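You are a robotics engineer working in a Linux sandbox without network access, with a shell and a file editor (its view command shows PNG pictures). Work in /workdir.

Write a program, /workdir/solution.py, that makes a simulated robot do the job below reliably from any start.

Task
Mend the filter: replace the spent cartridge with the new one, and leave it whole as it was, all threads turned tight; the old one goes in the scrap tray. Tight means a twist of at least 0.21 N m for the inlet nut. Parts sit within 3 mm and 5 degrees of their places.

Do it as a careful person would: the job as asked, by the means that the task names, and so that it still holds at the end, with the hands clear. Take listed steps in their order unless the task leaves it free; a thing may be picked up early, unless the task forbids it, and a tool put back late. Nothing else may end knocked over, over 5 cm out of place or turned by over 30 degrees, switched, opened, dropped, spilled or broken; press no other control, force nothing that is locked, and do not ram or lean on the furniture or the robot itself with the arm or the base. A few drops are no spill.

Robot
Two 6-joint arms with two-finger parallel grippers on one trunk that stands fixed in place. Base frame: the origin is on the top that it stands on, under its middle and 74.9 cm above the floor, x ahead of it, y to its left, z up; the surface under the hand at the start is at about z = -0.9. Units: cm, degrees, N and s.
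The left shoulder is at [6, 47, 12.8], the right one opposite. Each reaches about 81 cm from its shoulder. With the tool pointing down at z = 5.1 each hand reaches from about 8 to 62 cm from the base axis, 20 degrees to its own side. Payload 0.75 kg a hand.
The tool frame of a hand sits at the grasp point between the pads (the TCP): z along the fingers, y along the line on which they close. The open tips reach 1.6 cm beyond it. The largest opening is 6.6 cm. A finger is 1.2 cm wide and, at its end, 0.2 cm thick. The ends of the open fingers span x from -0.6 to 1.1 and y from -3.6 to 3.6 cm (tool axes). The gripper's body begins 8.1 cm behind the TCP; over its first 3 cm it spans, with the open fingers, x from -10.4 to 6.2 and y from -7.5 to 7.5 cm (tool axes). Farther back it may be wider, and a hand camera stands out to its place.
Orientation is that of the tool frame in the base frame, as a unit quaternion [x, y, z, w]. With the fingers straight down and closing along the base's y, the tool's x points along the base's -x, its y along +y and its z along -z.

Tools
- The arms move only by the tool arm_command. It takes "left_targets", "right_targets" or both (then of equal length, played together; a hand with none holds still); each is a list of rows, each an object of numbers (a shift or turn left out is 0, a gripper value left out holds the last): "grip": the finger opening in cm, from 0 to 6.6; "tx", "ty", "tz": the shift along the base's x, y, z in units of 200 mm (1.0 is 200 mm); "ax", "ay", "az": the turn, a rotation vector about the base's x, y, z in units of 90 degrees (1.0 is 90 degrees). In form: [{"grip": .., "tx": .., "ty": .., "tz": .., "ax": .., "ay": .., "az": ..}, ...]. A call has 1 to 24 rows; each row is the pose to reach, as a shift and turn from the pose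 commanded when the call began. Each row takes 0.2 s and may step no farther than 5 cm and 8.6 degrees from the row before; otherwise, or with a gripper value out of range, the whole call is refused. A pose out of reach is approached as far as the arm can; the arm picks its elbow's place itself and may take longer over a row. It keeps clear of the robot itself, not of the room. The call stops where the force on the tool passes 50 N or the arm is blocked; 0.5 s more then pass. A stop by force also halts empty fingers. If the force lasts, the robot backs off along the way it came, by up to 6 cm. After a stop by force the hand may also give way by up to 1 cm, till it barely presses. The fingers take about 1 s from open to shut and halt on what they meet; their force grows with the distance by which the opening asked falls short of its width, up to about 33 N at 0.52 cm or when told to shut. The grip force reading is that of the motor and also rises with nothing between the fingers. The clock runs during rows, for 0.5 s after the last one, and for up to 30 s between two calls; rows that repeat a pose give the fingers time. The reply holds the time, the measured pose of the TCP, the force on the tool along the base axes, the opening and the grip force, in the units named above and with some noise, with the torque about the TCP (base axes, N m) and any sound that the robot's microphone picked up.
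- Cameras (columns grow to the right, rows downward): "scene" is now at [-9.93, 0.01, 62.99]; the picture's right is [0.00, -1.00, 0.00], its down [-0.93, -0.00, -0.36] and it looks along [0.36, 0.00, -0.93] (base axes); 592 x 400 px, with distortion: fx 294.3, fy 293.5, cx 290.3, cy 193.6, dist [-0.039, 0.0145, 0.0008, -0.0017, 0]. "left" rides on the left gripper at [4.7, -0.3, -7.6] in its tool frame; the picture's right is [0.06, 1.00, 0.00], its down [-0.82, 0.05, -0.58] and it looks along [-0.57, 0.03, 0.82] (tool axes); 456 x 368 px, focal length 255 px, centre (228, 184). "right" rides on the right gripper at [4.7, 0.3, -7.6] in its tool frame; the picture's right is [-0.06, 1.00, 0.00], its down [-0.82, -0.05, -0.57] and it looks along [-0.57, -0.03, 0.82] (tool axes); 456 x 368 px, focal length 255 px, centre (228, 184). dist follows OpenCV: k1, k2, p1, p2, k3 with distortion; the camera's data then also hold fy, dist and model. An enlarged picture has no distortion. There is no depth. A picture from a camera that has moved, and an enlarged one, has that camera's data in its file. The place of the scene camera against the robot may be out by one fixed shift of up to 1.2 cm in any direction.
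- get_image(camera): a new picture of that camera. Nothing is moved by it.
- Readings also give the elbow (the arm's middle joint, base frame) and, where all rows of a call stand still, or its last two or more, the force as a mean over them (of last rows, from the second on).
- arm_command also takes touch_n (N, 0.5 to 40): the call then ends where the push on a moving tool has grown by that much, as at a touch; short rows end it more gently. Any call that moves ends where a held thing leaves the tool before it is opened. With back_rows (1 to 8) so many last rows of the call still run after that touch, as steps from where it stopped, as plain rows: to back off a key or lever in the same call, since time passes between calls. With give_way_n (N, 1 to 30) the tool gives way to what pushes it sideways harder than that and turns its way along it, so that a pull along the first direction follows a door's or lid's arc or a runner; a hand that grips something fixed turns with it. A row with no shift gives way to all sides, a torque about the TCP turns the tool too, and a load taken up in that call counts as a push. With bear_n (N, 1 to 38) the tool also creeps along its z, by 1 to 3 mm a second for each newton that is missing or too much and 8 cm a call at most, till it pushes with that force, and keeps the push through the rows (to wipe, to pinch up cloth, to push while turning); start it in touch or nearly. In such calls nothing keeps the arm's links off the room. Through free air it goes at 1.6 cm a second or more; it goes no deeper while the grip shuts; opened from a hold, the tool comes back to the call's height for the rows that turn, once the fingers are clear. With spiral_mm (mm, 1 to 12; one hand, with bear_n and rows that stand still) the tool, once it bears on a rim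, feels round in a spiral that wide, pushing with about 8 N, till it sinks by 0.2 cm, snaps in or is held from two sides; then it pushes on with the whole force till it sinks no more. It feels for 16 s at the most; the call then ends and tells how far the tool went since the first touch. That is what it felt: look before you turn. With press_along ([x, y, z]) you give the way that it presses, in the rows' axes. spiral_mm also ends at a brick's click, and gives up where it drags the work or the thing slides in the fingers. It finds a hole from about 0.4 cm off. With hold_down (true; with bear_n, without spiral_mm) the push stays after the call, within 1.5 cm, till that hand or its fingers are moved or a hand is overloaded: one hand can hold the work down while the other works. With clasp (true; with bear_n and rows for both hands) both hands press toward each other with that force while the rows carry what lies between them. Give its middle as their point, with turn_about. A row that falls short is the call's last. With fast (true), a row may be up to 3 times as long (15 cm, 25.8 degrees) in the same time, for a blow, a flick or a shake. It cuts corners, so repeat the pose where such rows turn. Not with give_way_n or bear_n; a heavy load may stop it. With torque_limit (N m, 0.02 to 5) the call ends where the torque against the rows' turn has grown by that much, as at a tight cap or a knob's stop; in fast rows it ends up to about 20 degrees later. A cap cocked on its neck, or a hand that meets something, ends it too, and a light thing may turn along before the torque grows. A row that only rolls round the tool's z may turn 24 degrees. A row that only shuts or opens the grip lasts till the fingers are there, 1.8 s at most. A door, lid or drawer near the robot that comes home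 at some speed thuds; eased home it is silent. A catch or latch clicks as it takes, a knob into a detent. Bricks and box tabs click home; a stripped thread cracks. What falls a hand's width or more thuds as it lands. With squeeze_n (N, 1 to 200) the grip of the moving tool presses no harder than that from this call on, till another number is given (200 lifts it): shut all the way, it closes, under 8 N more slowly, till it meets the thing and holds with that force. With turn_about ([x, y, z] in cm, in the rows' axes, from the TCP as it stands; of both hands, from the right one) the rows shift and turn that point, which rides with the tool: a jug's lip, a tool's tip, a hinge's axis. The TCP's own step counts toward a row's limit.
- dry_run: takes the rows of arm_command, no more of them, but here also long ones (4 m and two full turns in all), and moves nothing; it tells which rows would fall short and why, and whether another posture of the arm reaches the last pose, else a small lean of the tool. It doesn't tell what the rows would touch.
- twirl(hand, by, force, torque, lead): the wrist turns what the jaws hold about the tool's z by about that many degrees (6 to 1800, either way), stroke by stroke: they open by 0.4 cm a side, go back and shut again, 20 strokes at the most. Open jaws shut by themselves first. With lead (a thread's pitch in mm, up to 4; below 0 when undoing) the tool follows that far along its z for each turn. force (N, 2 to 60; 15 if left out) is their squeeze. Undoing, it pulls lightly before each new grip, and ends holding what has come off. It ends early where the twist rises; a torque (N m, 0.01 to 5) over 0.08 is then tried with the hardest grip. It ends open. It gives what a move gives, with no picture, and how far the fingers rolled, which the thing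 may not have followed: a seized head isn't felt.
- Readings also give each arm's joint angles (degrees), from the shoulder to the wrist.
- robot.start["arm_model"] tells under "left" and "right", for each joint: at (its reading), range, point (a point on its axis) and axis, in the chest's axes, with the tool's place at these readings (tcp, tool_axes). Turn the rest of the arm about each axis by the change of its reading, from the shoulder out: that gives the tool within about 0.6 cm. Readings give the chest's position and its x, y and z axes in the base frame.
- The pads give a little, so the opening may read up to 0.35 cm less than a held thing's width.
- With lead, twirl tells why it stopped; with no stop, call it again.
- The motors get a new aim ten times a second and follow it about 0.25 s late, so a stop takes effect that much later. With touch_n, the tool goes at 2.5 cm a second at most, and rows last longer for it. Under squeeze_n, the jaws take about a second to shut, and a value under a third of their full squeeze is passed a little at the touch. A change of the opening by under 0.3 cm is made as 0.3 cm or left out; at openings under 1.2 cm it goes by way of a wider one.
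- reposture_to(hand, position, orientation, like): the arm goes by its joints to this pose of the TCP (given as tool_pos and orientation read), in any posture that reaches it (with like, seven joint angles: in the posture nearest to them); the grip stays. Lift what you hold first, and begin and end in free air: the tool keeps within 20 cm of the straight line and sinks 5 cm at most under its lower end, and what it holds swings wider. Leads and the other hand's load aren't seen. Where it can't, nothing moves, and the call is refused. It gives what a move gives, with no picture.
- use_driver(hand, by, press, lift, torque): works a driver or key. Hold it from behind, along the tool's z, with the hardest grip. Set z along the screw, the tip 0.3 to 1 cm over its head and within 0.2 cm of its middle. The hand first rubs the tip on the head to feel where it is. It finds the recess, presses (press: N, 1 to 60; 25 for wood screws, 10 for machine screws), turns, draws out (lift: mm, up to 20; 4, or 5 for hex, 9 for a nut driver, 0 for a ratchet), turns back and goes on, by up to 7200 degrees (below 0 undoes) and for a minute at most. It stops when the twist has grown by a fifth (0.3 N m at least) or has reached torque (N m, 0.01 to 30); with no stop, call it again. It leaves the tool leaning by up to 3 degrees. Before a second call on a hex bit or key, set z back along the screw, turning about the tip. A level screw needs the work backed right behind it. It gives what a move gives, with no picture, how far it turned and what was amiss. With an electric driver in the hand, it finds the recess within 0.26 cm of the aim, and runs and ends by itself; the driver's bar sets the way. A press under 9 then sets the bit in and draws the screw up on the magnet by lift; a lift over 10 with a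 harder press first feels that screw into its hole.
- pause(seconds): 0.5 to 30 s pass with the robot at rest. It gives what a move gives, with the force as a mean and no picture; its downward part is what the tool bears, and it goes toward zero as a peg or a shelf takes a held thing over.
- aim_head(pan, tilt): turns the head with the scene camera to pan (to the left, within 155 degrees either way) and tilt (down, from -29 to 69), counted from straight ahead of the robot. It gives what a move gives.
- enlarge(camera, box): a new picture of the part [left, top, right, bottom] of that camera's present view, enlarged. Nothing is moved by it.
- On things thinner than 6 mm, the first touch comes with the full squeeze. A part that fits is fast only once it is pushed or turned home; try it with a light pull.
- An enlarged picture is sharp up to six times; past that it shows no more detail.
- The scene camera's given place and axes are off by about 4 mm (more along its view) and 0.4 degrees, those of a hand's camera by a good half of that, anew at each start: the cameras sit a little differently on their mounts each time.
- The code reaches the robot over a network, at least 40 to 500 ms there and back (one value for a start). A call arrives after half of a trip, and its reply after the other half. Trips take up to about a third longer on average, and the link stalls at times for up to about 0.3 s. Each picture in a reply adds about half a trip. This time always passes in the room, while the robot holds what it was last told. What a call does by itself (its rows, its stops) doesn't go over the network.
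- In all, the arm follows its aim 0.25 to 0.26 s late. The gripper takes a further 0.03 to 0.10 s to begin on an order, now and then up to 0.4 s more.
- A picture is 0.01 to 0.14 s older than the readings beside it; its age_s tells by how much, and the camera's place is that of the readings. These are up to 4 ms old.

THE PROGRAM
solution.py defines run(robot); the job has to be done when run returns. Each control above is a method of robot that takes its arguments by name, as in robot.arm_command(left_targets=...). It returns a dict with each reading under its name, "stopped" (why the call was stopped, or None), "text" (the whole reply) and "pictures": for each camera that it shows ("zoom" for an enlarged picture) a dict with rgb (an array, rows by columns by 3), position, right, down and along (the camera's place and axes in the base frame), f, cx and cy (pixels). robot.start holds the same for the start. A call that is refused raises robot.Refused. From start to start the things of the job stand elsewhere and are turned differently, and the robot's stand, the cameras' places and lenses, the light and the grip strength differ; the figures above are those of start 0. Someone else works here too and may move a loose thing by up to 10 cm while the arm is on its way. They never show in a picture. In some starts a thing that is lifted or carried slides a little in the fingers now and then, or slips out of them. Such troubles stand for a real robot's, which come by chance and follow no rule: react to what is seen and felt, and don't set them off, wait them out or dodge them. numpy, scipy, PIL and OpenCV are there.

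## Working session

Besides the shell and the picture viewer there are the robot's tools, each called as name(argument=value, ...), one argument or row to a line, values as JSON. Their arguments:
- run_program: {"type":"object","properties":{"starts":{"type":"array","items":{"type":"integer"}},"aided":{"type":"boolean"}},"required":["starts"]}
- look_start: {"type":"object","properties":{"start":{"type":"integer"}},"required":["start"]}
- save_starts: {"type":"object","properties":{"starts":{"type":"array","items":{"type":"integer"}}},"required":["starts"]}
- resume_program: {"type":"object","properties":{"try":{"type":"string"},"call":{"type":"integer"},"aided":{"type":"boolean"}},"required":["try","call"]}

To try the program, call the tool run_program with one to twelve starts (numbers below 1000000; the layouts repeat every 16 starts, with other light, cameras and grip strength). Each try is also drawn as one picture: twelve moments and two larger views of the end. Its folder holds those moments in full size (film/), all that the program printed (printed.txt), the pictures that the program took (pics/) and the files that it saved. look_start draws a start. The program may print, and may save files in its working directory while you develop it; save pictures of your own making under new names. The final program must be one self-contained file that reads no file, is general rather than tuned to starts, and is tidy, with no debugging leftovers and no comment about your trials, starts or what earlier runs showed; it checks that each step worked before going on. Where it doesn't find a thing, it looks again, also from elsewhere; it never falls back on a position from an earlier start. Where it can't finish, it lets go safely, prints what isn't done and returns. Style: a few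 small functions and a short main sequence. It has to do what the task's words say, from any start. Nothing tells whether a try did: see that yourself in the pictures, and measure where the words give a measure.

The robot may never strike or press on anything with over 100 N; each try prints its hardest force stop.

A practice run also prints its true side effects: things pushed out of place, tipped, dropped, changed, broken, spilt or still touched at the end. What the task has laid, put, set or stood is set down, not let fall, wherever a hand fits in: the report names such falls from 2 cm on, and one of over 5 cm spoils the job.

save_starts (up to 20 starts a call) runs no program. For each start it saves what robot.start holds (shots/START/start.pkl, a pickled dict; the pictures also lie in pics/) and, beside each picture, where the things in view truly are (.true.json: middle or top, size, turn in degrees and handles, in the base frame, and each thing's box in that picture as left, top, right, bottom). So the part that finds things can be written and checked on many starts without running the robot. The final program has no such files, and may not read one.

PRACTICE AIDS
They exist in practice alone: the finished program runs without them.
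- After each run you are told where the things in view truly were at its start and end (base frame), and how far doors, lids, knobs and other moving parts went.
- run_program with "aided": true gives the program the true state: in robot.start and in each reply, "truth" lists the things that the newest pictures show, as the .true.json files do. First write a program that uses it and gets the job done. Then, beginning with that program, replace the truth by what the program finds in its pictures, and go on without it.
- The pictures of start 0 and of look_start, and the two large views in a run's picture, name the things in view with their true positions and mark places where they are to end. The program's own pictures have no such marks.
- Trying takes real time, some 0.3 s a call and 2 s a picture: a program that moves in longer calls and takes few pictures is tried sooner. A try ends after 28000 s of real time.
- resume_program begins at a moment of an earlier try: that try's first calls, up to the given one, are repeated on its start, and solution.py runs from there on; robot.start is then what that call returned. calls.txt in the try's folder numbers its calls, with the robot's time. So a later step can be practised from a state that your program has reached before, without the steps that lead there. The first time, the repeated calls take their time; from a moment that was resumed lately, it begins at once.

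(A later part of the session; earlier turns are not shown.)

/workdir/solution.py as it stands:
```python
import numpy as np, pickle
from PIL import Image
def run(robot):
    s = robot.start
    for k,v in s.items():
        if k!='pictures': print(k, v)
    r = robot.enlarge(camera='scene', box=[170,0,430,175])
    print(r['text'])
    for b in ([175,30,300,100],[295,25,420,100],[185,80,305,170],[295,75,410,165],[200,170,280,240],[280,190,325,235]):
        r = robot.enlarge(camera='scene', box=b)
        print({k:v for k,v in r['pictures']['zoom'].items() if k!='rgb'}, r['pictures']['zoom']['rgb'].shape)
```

View /workdir/pics/sheet0.png

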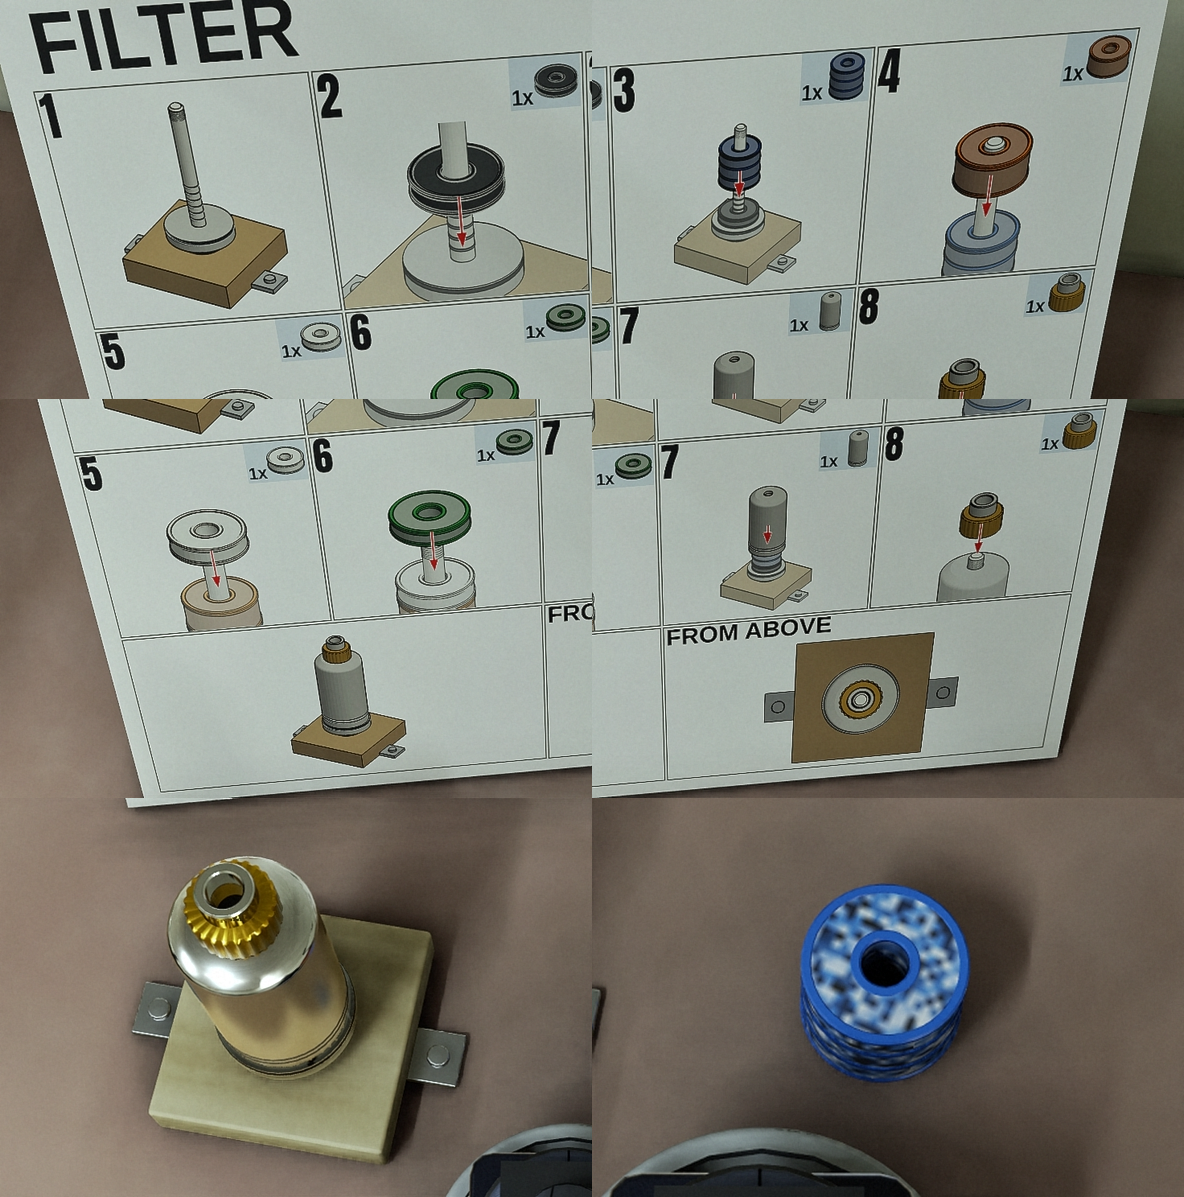

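View /workdir/pics/starts0.png

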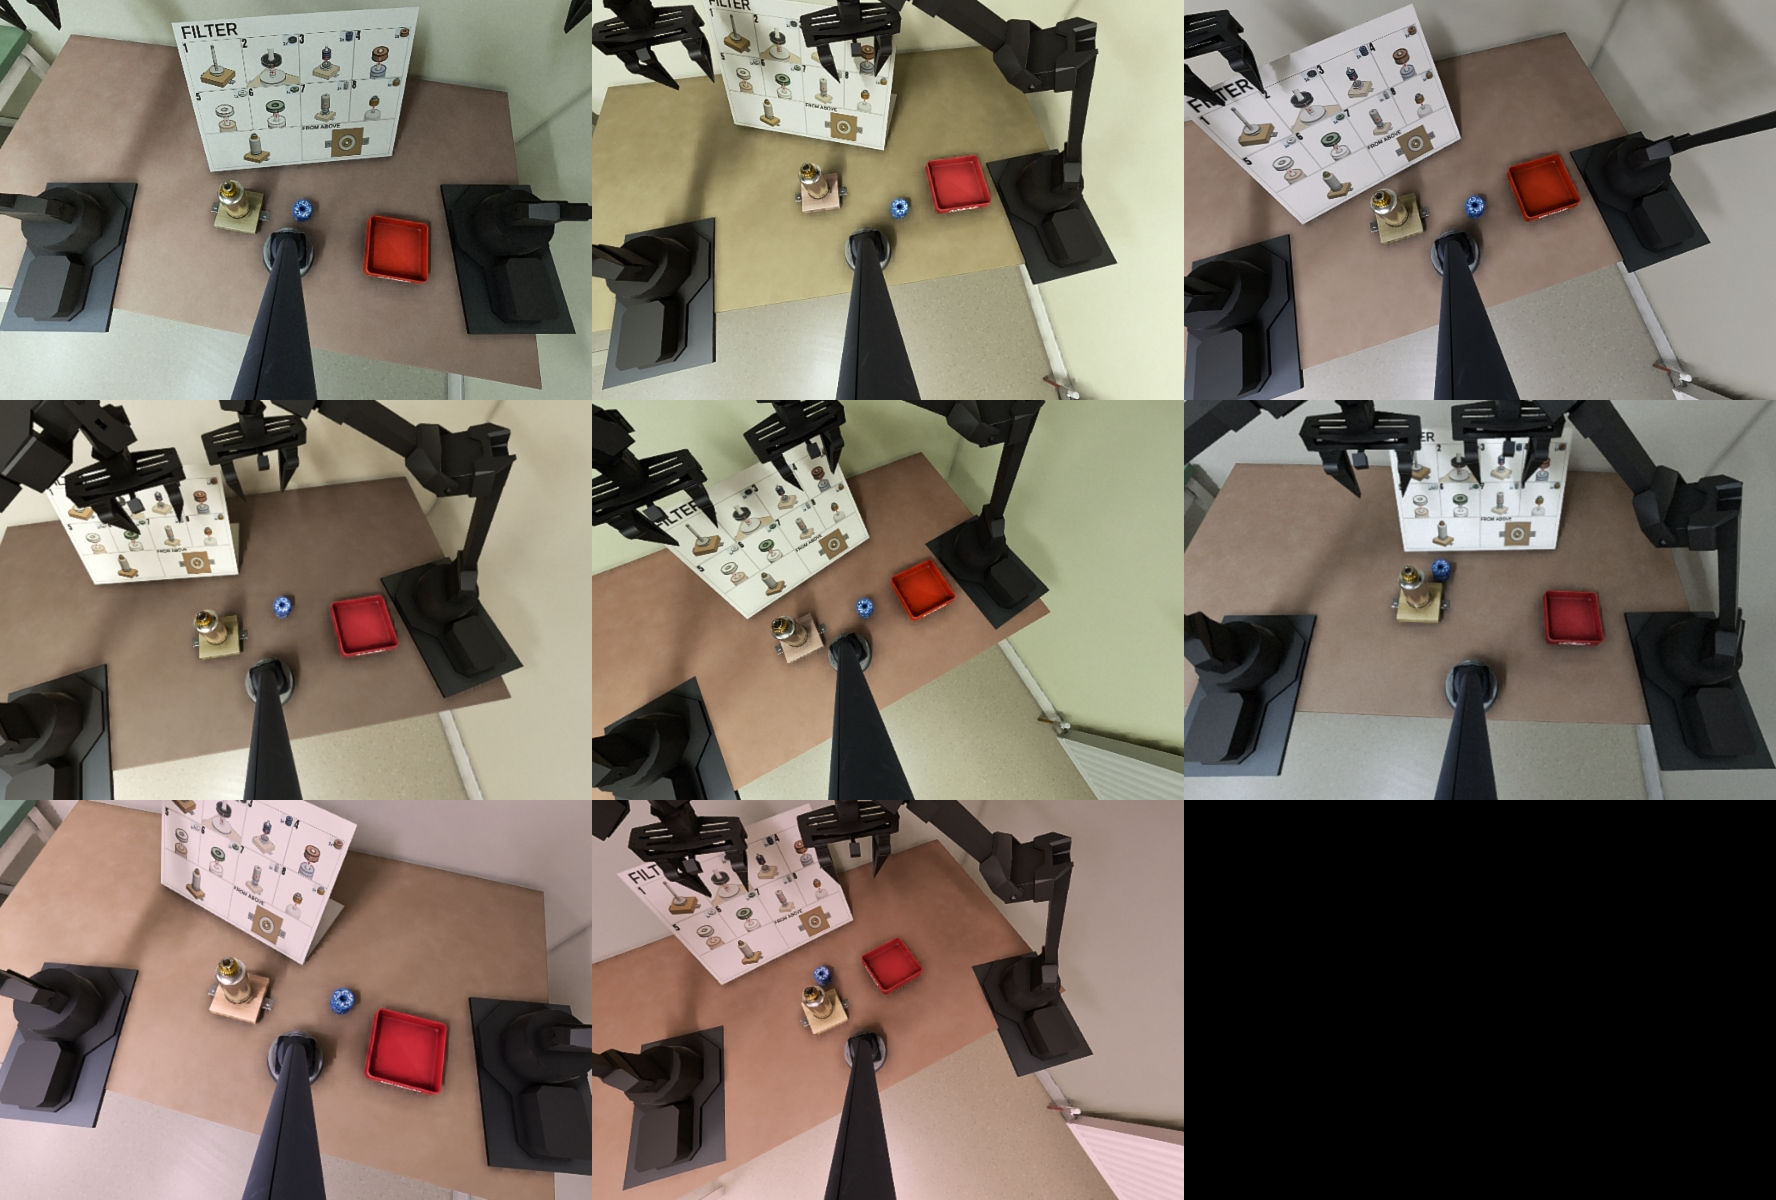

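View /workdir/pics/starts1.png

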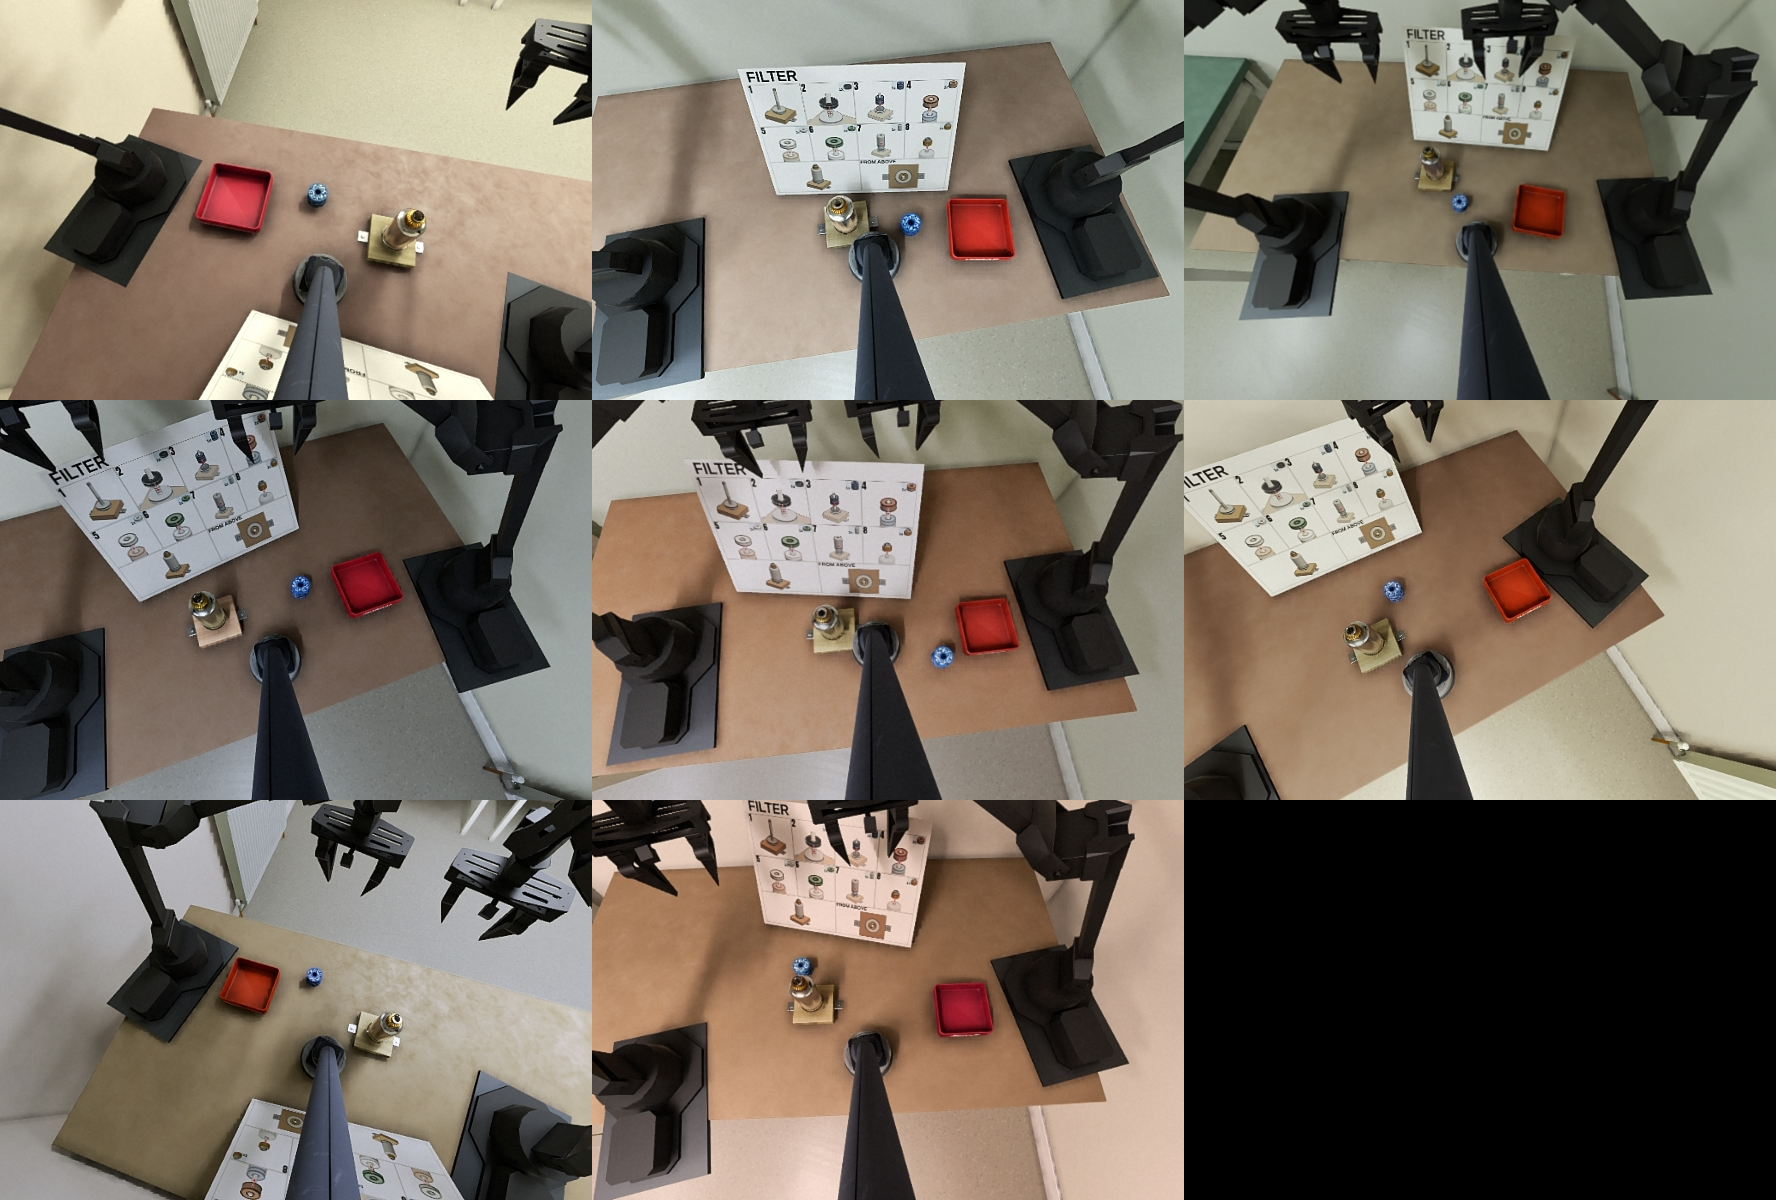

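```bash
mkdir -p /workdir/dev; cd /workdir; cat > dev/lib0.py <<'EOF'
import numpy as np, pickle, cv2
from scipy.spatial.transform import Rotation as Rot
np.set_printoptions(precision=2, suppress=True, linewidth=160)
LOG=[]
class Bot:
    def __init__(s, robot):
        s.r=robot; s.last=robot.start; s.n=0
    def call(s, name, **kw):
        r=getattr(s.r,name)(**kw); s.n+=1
        if 'left_tool_pos' in r: s.last=r
        LOG.append((s.n,name,kw,{k:(v if k!='pictures' else {c:{a:b for a,b in p.items() if a!='rgb'} for c,p in v.items()}) for k,v in r.items()}))
        return r
    def pose(s,h):
        return np.array(s.last[h+'_tool_pos']), Rot.from_quat(s.last[h+'_orientation'])
    def rel(s,h,dp=(0,0,0),rv=(0,0,0),grip=None,step=4.0,ang=8.0,hold=0,**kw):
        dp=np.array(dp,float); rv=np.array(rv,float)
        n=max(1,int(np.ceil(max(np.linalg.norm(dp)/step,np.linalg.norm(rv)/ang))))
        k=int(np.ceil(n/(24-hold)))
        for j in range(k):
            m=int(np.ceil(n/k))
            rows=[]
            for i in list(range(1,m+1))+[m]*hold:
                f=i/m/k
                row=dict(zip(('tx','ty','tz','ax','ay','az'),map(float,[*(dp*f/20),*(rv*f/90)])))
                if grip is not None: row['grip']=grip
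                rows.append(row)
            r=s.call('arm_command',**{h+'_targets':rows},**kw)
            if r['stopped']: print('   STOP',r['stopped']); break
        return r
    def goto(s,h,p,R=None,it=1,**kw):
        for i in range(it):
            p0,R0=s.pose(h)
            if R is None: R=R0
            r=s.rel(h,np.array(p)-p0,(R*R0.inv()).as_rotvec(degrees=True),**kw)
            p0,R0=s.pose(h)
            print(f'[{s.n}] goto',h,np.array(p,float),'err',p0-p,(R0*R.inv()).as_rotvec(degrees=True),'F',r[h+'_force'],'w',r[h+'_grip_width'],'t',r['time'],list(r['pictures']))
        return r
    def save(s):
        pickle.dump(LOG,open('log.pkl','wb'))
def down(az,tilt=0):
    "tool down, its -x along azimuth az; tilt leans the fingers toward az"
    return Rot.from_euler('z',az,degrees=True)*Rot.from_euler('y',180-tilt,degrees=True)
def truth(r,name):
    for t in r.get('truth',[]):
        if t['name']==name: return t
EOF
cat > dev/e1.py <<'EOF'
def run(robot):
    b=Bot(robot); h='left'
    n=np.array(truth(robot.start,'inlet nut')['centre'])
    az=np.degrees(np.arctan2(n[1]-47,n[0]-6))
    R=down(az)
    b.goto(h,[12,28,27],R)
    r=b.goto(h,n+[0,0,8],R,it=3)
    print(r['text']); print(r.keys()); print(r.get('truth'))
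    b.call('get_image',camera='scene'); b.call('get_image',camera='left')
    b.goto('right',[10,-15,18],down(90,60),it=1)
    b.call('get_image',camera='right')
    r=b.goto(h,n+[0,0,3],R,it=3)
    b.call('get_image',camera='scene'); b.call('get_image',camera='left');b.call('get_image',camera='right')
    r=b.call('dry_run',left_targets=[dict(tz=-0.5),dict(tz=-0.5,az=1),dict(tz=-0.5,az=-1),dict(ty=-1.5,tz=-0.5)]); print(r)
    b.save()
EOF
cat dev/lib0.py dev/e1.py > solution.py
```

```text
(no output)
```

run_program(
  starts=[0],
  aided=true,
)

```text
start 0: the program ran to its end; ended at 13 s after 15 calls; force stops 0; side effects: none; picture: runs/003_start0/film.png
truly, at the start (base frame, cm): new cartridge middle [9.6, -3.0, 0.9], turned 155.0 degrees; filter housing middle [9.9, 11.0, 7.5], turned -100.0 degrees; inlet nut middle [9.9, 11.0, 13.3], turned -94.0 degrees; scrap top [1.1, -23.0, -0.5], turned -100.0 degrees
truly, at the end (base frame, cm): new cartridge middle [9.6, -3.0, 0.9], turned 155.0 degrees; filter housing middle [9.9, 11.0, 7.5], turned -100.0 degrees; inlet nut middle [9.9, 11.0, 13.3], turned -94.0 degrees; scrap top [1.1, -23.0, -0.5], turned -100.0 degrees; scrap tray middle [1.1, -23.0, 0.9], turned -100.0 degrees; leaflet middle [32.3, -2.2, 13.2], turned -84.0 degrees
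ght_gripper_force', 'right_joint angles', 'right_elbow', "left joints allow a turn about the tool's z of", 'chest position', 'chest axes', 'head pan, tilt', 'truth', 'pictures'])
[{'name': 'new cartridge', 'centre': [9.6, -3.0, 0.9], 'size': [4.2, 4.2, 3.5], 'yaw': 155.0, 'tilt': 0, 'foot_top_z': [-0.9, 2.7]}, {'name': 'filter housing', 'centre': [9.9, 11.0, 7.5], 'size': [5.1, 5.0, 8.9], 'yaw': -100.0, 'tilt': 0, 'foot_top_z': [3.0, 12.0]}, {'name': 'inlet nut', 'centre': [9.9, 11.0, 13.3], 'size': [3.0, 3.0, 2.4], 'yaw': -94.0, 'tilt': 0, 'foot_top_z': [12.1, 14.5]}, {'name': 'scrap', 'top': [1.1, -23.0, -0.5], 'size': [12.0, 12.0], 'yaw': -100.0}, {'name': 'leaflet', 'centre': [32.3, -2.2, 13.2], 'size': [44.5, 20.4, 28.1], 'yaw': -84.0, 'tilt': 0, 'foot_top_z': [-0.9, 27.2]}, {'name': 'scrap tray', 'centre': [1.1, -23.0, 0.9], 'size': [12.6, 12.6, 3.5], 'yaw': -100.0, 'tilt': 0, 'foot_top_z': [-0.9, 2.6]}]
[7] goto right [ 10. -15.  18.] err [-0.08 -0.17  0.36] [ 0.68 -0.3   0.2 ] F [2.6, -0.3, 2.8] w 6.6 t 9.9 []
[9] goto left [ 9.9 11.  16.3] err [-0.21  0.02  0.64] [-0.57  0.05 -0.18] F [-0.1, -0.5, 3.8] w 6.6 t 11.1 []
[10] goto left [ 9.9 11.  16.3] err [-0.04  0.05 -0.1 ] [-0.17  0.15  0.14] F [-0.3, 0.0, 4.1] w 6.6 t 11.9 []
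[11] goto left [ 9.9 11.  16.3] err [ 0.01  0.03 -0.24] [-0.01  0.16  0.14] F [-0.7, 3.5, 0.1] w 6.6 t 12.7 []
{'stopped': None, 'text': "left hand would fall short: row 4 (row 4: the arm would meet the robot's body; short by 23.7 cm and 71.0 degrees; no clear posture reaches the last pose from here)", 'left hand would fall short': "row 4 (row 4: the arm would meet the robot's body; short by 23.7 cm and 71.0 degrees; no clear posture reaches the last pose from here)", 'truth': [{'name': 'new cartridge', 'centre': [9.6, -3.0, 0.9], 'size': [4.2, 4.2, 3.5], 'yaw': 155.0, 'tilt': 0, 'foot_top_z': [-0.9, 2.7]}, {'name': 'filter housing', 'centre': [9.9, 11.0, 7.5], 'size': [5.1, 5.0, 8.9], 'yaw': -100.0, 'tilt': 0, 'foot_top_z': [3.0, 12.0]}, {'name': 'inlet nut', 'centre': [9.9, 11.0, 13.3], 'size': [3.0, 3.0, 2.4], 'yaw': -94.0, 'tilt': 0, 'foot_top_z': [12.1, 14.5]}, {'name': 'scrap', 'top': [1.1, -23.0, -0.5], 'size': [12.0, 12.0], 'yaw': -100.0}, {'name': 'scrap tray', 'centre': [1.1, -23.0, 0.9], 'size': [12.6, 12.6, 3.5], 'yaw': -100.0, 'tilt': 0, 'foot_top_z': [-0.9, 2.6]}, {'name': 'leaflet', 'centre': [32.3, -2.2, 13.2], 'size': [44.5, 20.4, 28.1], 'yaw': -84.0, 'tilt': 0, 'foot_top_z': [-0.9, 27.2]}], 'pictures': {}}
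```

```bash
cd /workdir; cut -c1-260 runs/003_start0/printed.txt | head -40; ls runs/003_start0 runs/003_start0/pics
cat > dev/mont.py <<'EOF'
import sys
from PIL import Image, ImageDraw
import os
def mont(files,out,cols=3,scale=1.0):
    ims=[Image.open(f).convert('RGB') for f in files]
    ims=[m.resize((int(m.width*scale),int(m.height*scale)),Image.LANCZOS) for m in ims]
    w=max(m.width for m in ims); h=max(m.height for m in ims)
    W=Image.new('RGB',(w*min(cols,len(ims)),h*((len(ims)+cols-1)//cols)))
    for i,m in enumerate(ims):
        ImageDraw.Draw(m).text((2,2),'/'.join(files[i].split('/')[-3::2])[:-4],fill=(255,255,0))
        W.paste(m,((i%cols)*w,(i//cols)*h))
    W.save(out)
if __name__=='__main__':
    mont(sys.argv[3:],'/workdir/pics/m.png',int(sys.argv[1]),float(sys.argv[2]))
EOF
python3 dev/mont.py 3 1 $(ls runs/003_start0/pics/*.png | grep -v 000_)
```

```text
[1] goto left [12. 28. 27.] err [-0.07  0.35  0.2 ] [-0.17  0.15  0.3 ] F [-0.3, 3.1, -2.0] w 6.6 t 2.8 []
[2] goto left [ 9.9 11.  21.3] err [ 0.13  0.16 -0.05] [ 0.24  0.09 -0.18] F [-0.6, 6.5, -2.5] w 6.6 t 4.4 []
[3] goto left [ 9.9 11.  21.3] err [ 0.   -0.22 -0.05] [ 0.01 -0.16 -0.02] F [0.0, 7.2, -2.2] w 6.6 t 5.2 []
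[4] goto left [ 9.9 11.  21.3] err [-0.02 -0.27 -0.04] [-0.07 -0.25 -0.18] F [-0.5, -1.4, 2.6] w 6.6 t 6.0 []
time: 6.0
left_tool_pos: [9.88, 10.73, 21.26]
left_orientation: [0.669, 0.743, 0.001, 0.002]
left_force: [-0.5, -1.4, 2.6]
left_torque: [0.29, -0.05, 0.02]
left_grip_width: 6.6
left_gripper_force: 0.0
left_joint angles: [84.0, 1.0, 0.0, 91.8, -0.2, 87.1, 0.0]
left_elbow: [6.69, 40.6, 42.68]
right_tool_pos: [30.03, -47.0, 32.6]
right_orientation: [-0.002, 1.0, -0.001, -0.003]
right_force: [-1.0, 0.5, -0.7]
right_torque: [-0.01, -0.15, 0.03]
right_grip_width: 6.6
right_gripper_force: 0.1
right_joint angles: [0.0, -19.3, 0.0, 90.9, -0.1, 108.8, -0.2]
right_elbow: [1.69, -46.99, 43.1]
left joints allow a turn about the tool's z of: [170.0, -170.0]
chest position: [-0.0, 0.0, 12.8]
chest axes: [[1.0, 0.0, 0.0], [0.0, 1.0, 0.0], [0.0, 0.0, 1.0]]
head pan, tilt: [0.1, 68.8]
dict_keys(['stopped', 'text', 'time', 'left_tool_pos', 'left_orientation', 'left_force', 'left_torque', 'left_grip_width', 'left_gripper_force', 'left_joint angles', 'left_elbow', 'right_tool_pos', 'right_orientation', 'right_force', 'right_torque', 'right_gri
[{'name': 'new cartridge', 'centre': [9.6, -3.0, 0.9], 'size': [4.2, 4.2, 3.5], 'yaw': 155.0, 'tilt': 0, 'foot_top_z': [-0.9, 2.7]}, {'name': 'filter housing', 'centre': [9.9, 11.0, 7.5], 'size': [5.1, 5.0, 8.9], 'yaw': -100.0, 'tilt': 0, 'foot_top_z': [3.0, 1
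[7] goto right [ 10. -15.  18.] err [-0.08 -0.17  0.36] [ 0.68 -0.3   0.2 ] F [2.6, -0.3, 2.8] w 6.6 t 9.9 []
[9] goto left [ 9.9 11.  16.3] err [-0.21  0.02  0.64] [-0.57  0.05 -0.18] F [-0.1, -0.5, 3.8] w 6.6 t 11.1 []
[10] goto left [ 9.9 11.  16.3] err [-0.04  0.05 -0.1 ] [-0.17  0.15  0.14] F [-0.3, 0.0, 4.1] w 6.6 t 11.9 []
[11] goto left [ 9.9 11.  16.3] err [ 0.01  0.03 -0.24] [-0.01  0.16  0.14] F [-0.7, 3.5, 0.1] w 6.6 t 12.7 []
{'stopped': None, 'text': "left hand would fall short: row 4 (row 4: the arm would meet the robot's body; short by 23.7 cm and 71.0 degrees; no clear posture reaches the last pose from here)", 'left hand would fall short': "row 4 (row 4: the arm would meet the
runs/003_start0:
calls.txt
film
film.png
log.pkl
pics
printed.txt
solution.py

runs/003_start0/pics:
000_left.json
000_left.png
000_right.json
000_right.png
000_scene.json
000_scene.png
006_scene.json
006_scene.png
007_left.json
007_left.png
009_right.json
009_right.png
014_scene.json
014_scene.png
015_left.json
015_left.png
016_right.json
016_right.png
```

View /workdir/pics/m.png

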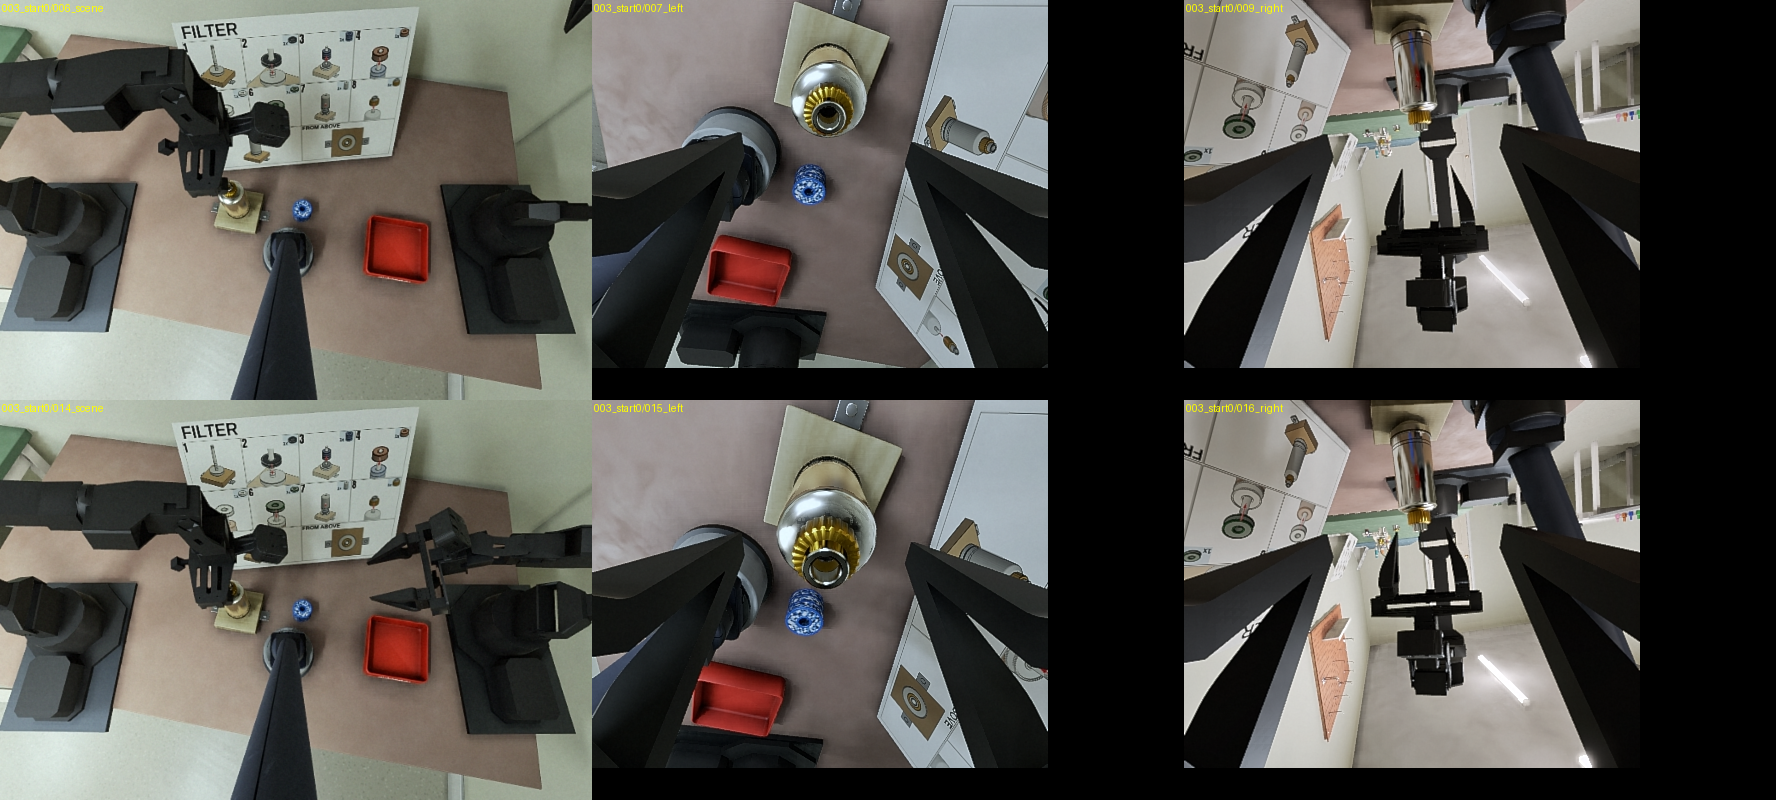

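```bash
cd /workdir; cat > dev/proj.py <<'EOF'
import json,sys,numpy as np,cv2
def load(f):
    c=json.load(open(f[:-4]+'.json')); c={k:(np.array(v) if isinstance(v,list) else v) for k,v in c.items()}
    c['rgb']=cv2.imread(f)[:,:,::-1].copy(); return c
def proj(c,P):
    d=np.array(P,float)-c['position']
    x=d@c['right']/(d@c['along']); y=d@c['down']/(d@c['along'])
    return np.stack([c['cx']+c['f']*x,c['cy']+c['f']*y],-1)
def circ(p,r,n=60):
    a=np.linspace(0,2*np.pi,n); return np.array(p)+r*np.stack([np.cos(a),np.sin(a),0*a],-1)
EOF
python3 - <<'EOF'
import sys; sys.path.insert(0,'dev')
from proj import *
out=[]
for f in ['007_left','015_left']:
    c=load(f'runs/003_start0/pics/{f}.png'); im=cv2.resize(c['rgb'],None,fx=2,fy=2,interpolation=cv2.INTER_CUBIC)
    for p,r in (([9.9,11,14.5],0.85),([9.9,11,12.0],2.5),([9.9,11,3.0],2.55),([9.6,-3,2.7],2.1)):
        cv2.polylines(im,[np.int32((proj(c,circ(p,r))+.5)*2*16)],True,(0,255,0),1,cv2.LINE_AA,4)
    out.append(im)
cv2.imwrite('pics/m.png',np.hstack(out)[:,:,::-1])
EOF
```

```text
(no output)
```

View /workdir/pics/m.png

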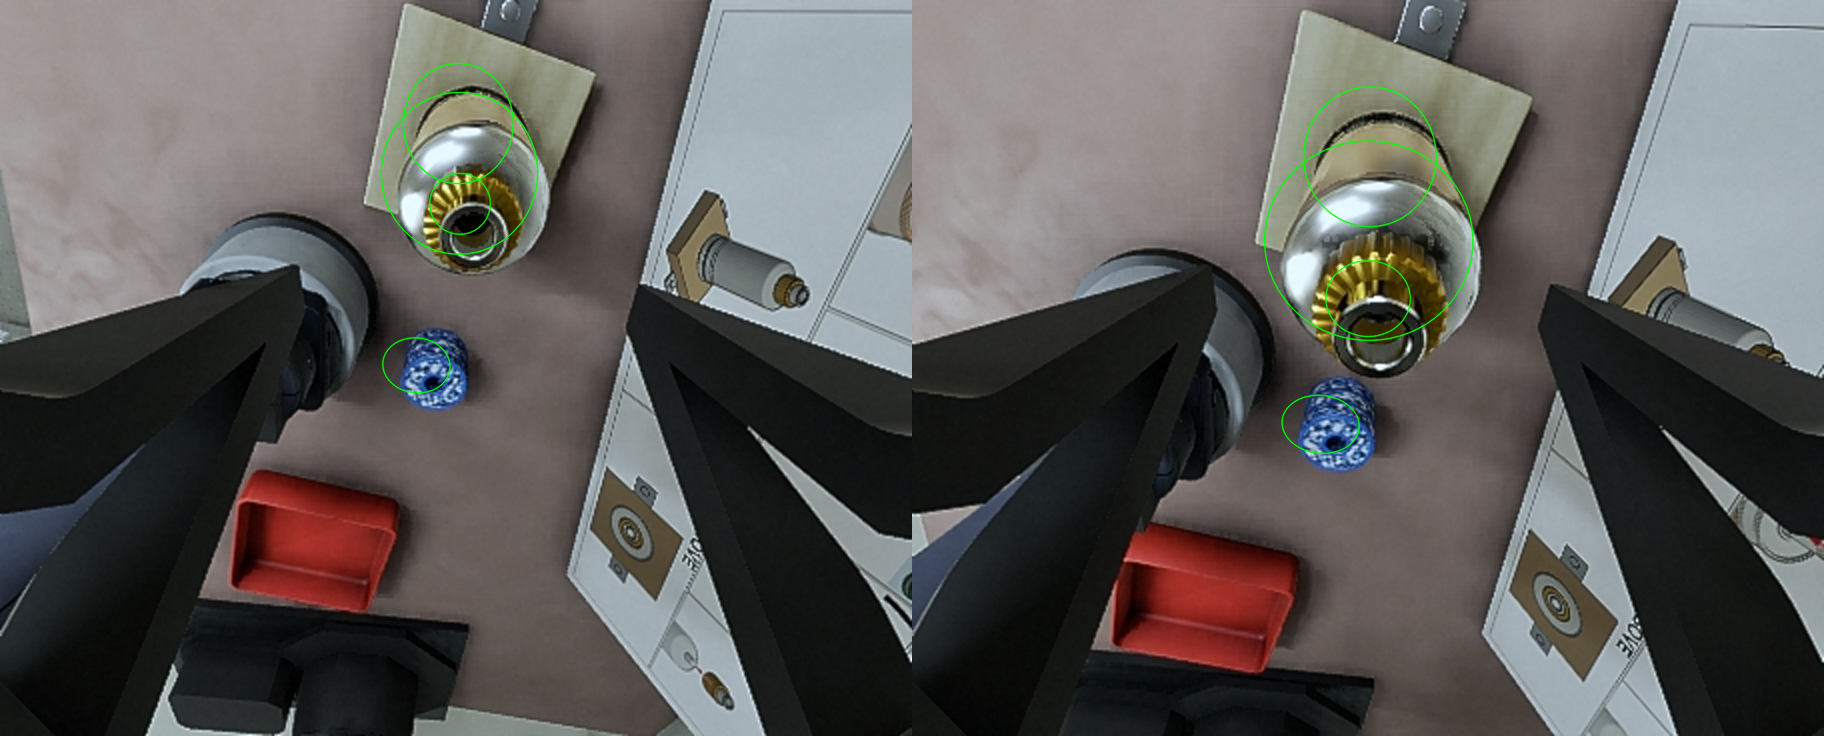

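```bash
cd /workdir; cat > dev/e2.py <<'EOF'
def show(r):
    for t in r.get('truth',[]): 
        if t['name'] not in ('leaflet','scrap','scrap tray'): print('    ',t)
def brief(r,h='left'):
    print('  ',{k:v for k,v in r.items() if k not in ('text','truth','pictures') and not k.startswith('right' if h=='left' else 'left') and not k.startswith('chest')})
def run(robot):
    b=Bot(robot); h='left'
    n=np.array([9.9,11,13.3])+[0.15,-0.65,0]
    R=down(-84)
    b.goto('right',[10,-6,10],down(90,55),it=1)
    r=b.goto(h,n+[0,0,1.0],R,it=2)
    b.call('get_image',camera='left');b.call('get_image',camera='right')
    r=b.call('twirl',hand='left',by=-1500,lead=-1.5,force=30)
    brief(r)
    b.call('get_image',camera='left');r=b.call('get_image',camera='right'); show(r)
    b.save()
EOF
cat dev/lib0.py dev/e2.py > solution.py
```

```text
(no output)
```

resume_program(
  try="003_start0",
  call=11,
  aided=true,
)

```text
start 0: the program ran to its end; ended at 90 s after 8 calls; force stops 0; side effects: none; picture: runs/004_start0/film.png
truly, at the start (base frame, cm): new cartridge middle [9.6, -3.0, 0.9], turned 155.0 degrees; filter housing middle [9.9, 11.0, 7.5], turned -100.0 degrees; inlet nut middle [9.9, 11.0, 13.3], turned -94.0 degrees; scrap top [1.1, -23.0, -0.5], turned -100.0 degrees
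truly, at the end (base frame, cm): new cartridge middle [9.6, -3.0, 0.9], turned 155.0 degrees; filter housing middle [10.0, 11.0, 7.5], turned -32.0 degrees; inlet nut middle [9.9, 11.0, 13.6], turned 55.0 degrees; scrap top [1.1, -23.0, -0.5], turned -100.0 degrees; scrap tray middle [1.1, -23.0, 0.9], turned -100.0 degrees; leaflet middle [32.3, -2.2, 13.2], turned -84.0 degrees
[1] goto right [10. -6. 10.] err [ 0.12 -0.54 -0.41] [-1.11  0.04 -0.25] F [-0.9, -7.5, 1.5] w 6.6 t 14.1 []
[2] goto left [10.05 10.35 14.3 ] err [ 0.09 -0.12  0.23] [ 0.42 -0.22  0.16] F [-0.6, 1.3, 3.1] w 6.6 t 15.0 []
[3] goto left [10.05 10.35 14.3 ] err [ 0.08 -0.06 -0.34] [ 0.26 -0.23  0.  ] F [0.1, -2.4, 3.1] w 6.6 t 15.8 []
   {'stopped': None, 'time': 89.7, 'left_tool_pos': [9.93, 10.47, 14.1], 'left_orientation': [-0.516, 0.857, 0.002, 0.004], 'left_force': [-0.6, 1.9, -0.4], 'left_mean force': [-0.32, 2.04, -0.65], 'left_torque': [-0.01, -0.06, -0.02], 'left_grip_width': 6.57, 'left_gripper_force': 0.0, 'left_joint angles': [84.0, 4.0, 0.0, 102.0, -0.2, 74.4, 146.1], 'left_elbow': [6.81, 39.01, 42.31], 'head pan, tilt': [0.1, 68.8], 'fingers rolled': -870.0, 'strokes': 6}
     {'name': 'new cartridge', 'centre': [9.6, -3.0, 0.9], 'size': [4.2, 4.2, 3.5], 'yaw': 155.0, 'tilt': 0, 'foot_top_z': [-0.9, 2.7]}
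     {'name': 'filter housing', 'centre': [10.0, 11.0, 7.5], 'size': [5.1, 5.0, 8.9], 'yaw': -32.0, 'tilt': 0, 'foot_top_z': [3.0, 12.0]}
     {'name': 'inlet nut', 'centre': [9.9, 11.0, 13.6], 'size': [3.0, 3.0, 2.4], 'yaw': 55.0, 'tilt': 0, 'foot_top_z': [12.4, 14.8]}
```

```bash
cd /workdir; python3 -c "
import pickle
L=pickle.load(open('runs/004_start0/log.pkl','rb'))
for l in L:
    if l[1]=='twirl': print(l[3]['text'])
"; cat runs/004_start0/calls.txt | tail -9 | cut -c1-150; python3 dev/mont.py 2 1.5 $(ls runs/004_start0/pics/*.png | tail -4)
```

```text
time: 89.7
left_tool_pos: [9.93, 10.47, 14.1]
left_orientation: [-0.516, 0.857, 0.002, 0.004]
left_force: [-0.6, 1.9, -0.4]
left_mean force: [-0.32, 2.04, -0.65]
left_torque: [-0.01, -0.06, -0.02]
left_grip_width: 6.57
left_gripper_force: 0.0
left_joint angles: [84.0, 4.0, 0.0, 102.0, -0.2, 74.4, 146.1]
left_elbow: [6.81, 39.01, 42.31]
right_tool_pos: [10.09, -6.47, 9.45]
right_orientation: [-0.63, 0.632, 0.32, 0.319]
right_force: [-1.3, 0.6, -1.5]
right_mean force: [-0.2, 1.03, -0.8]
right_torque: [-0.01, 0.04, -0.05]
right_grip_width: 6.6
right_gripper_force: 0.1
right_joint angles: [80.5, -3.4, 0.0, 140.0, 142.0, 12.4, -148.2]
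right_elbow: [6.72, -42.91, 43.09]
chest position: [-0.0, 0.0, 12.8]
chest axes: [[1.0, 0.0, 0.0], [0.0, 1.0, 0.0], [0.0, 0.0, 1.0]]
head pan, tilt: [0.1, 68.8]
fingers rolled: -870.0
strokes: 6
11 12.7 s arm_command
12 14.1 s arm_command
13 15.0 s arm_command
14 15.8 s arm_command
15 15.9 s get_image
16 16.1 s get_image
17 89.7 s twirl
18 89.8 s get_image
19 89.9 s get_image
```

View /workdir/pics/m.png

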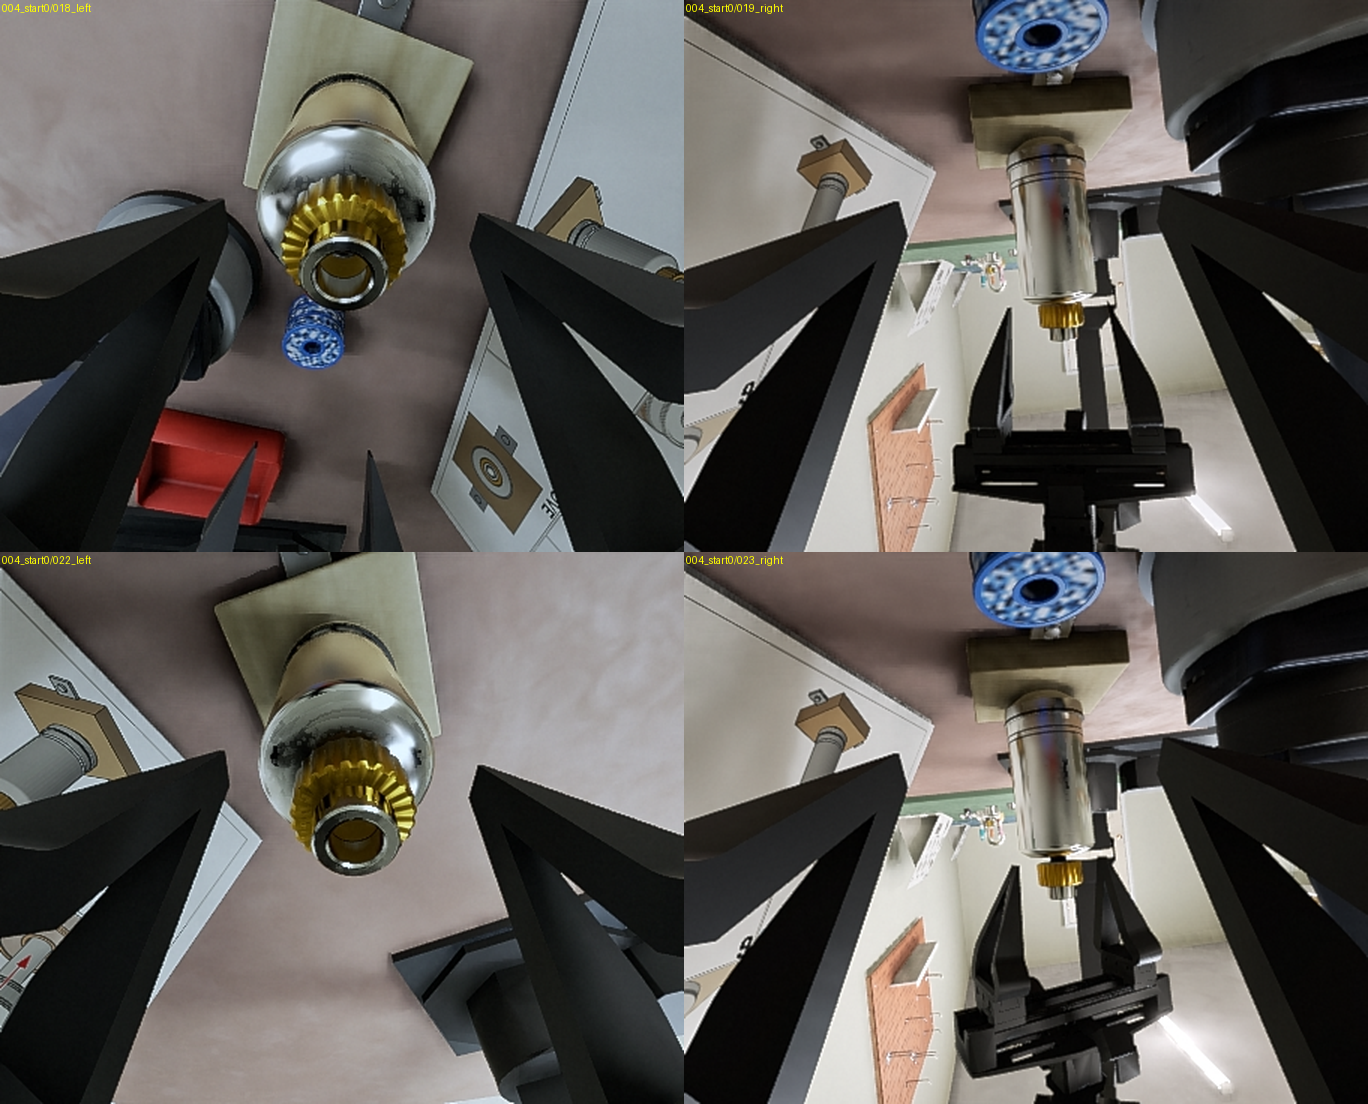

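```bash
cd /workdir; cat >> dev/lib0.py <<'EOF'
def show(r):
    for t in r.get('truth',[]): 
        if t['name'] not in ('leaflet','scrap','scrap tray'): print('    ',t['name'],t['centre'],t['size'],t['yaw'],t['tilt'],t['foot_top_z'])
def brief(r,h='left'):
    print('  ',{k.replace(h+'_',''):v for k,v in r.items() if k not in ('text','truth','pictures') and not k.startswith(('right' if h=='left' else 'left','chest','head',h+'_elbow'))})
EOF
cat > dev/e2.py <<'EOF'
def run(robot):
    b=Bot(robot); h='left'
    for i in range(4):
        r=b.call('twirl',hand='left',by=-1500,lead=-1.5,force=30)
        brief(r); print(r['text'].split('head pan')[1])
        b.call('get_image',camera='left');show(b.call('get_image',camera='right'))
        if r['left_grip_width']<3.2: break
    b.save()
EOF
cat dev/lib0.py dev/e2.py > solution.py
```

```text
(no output)
```

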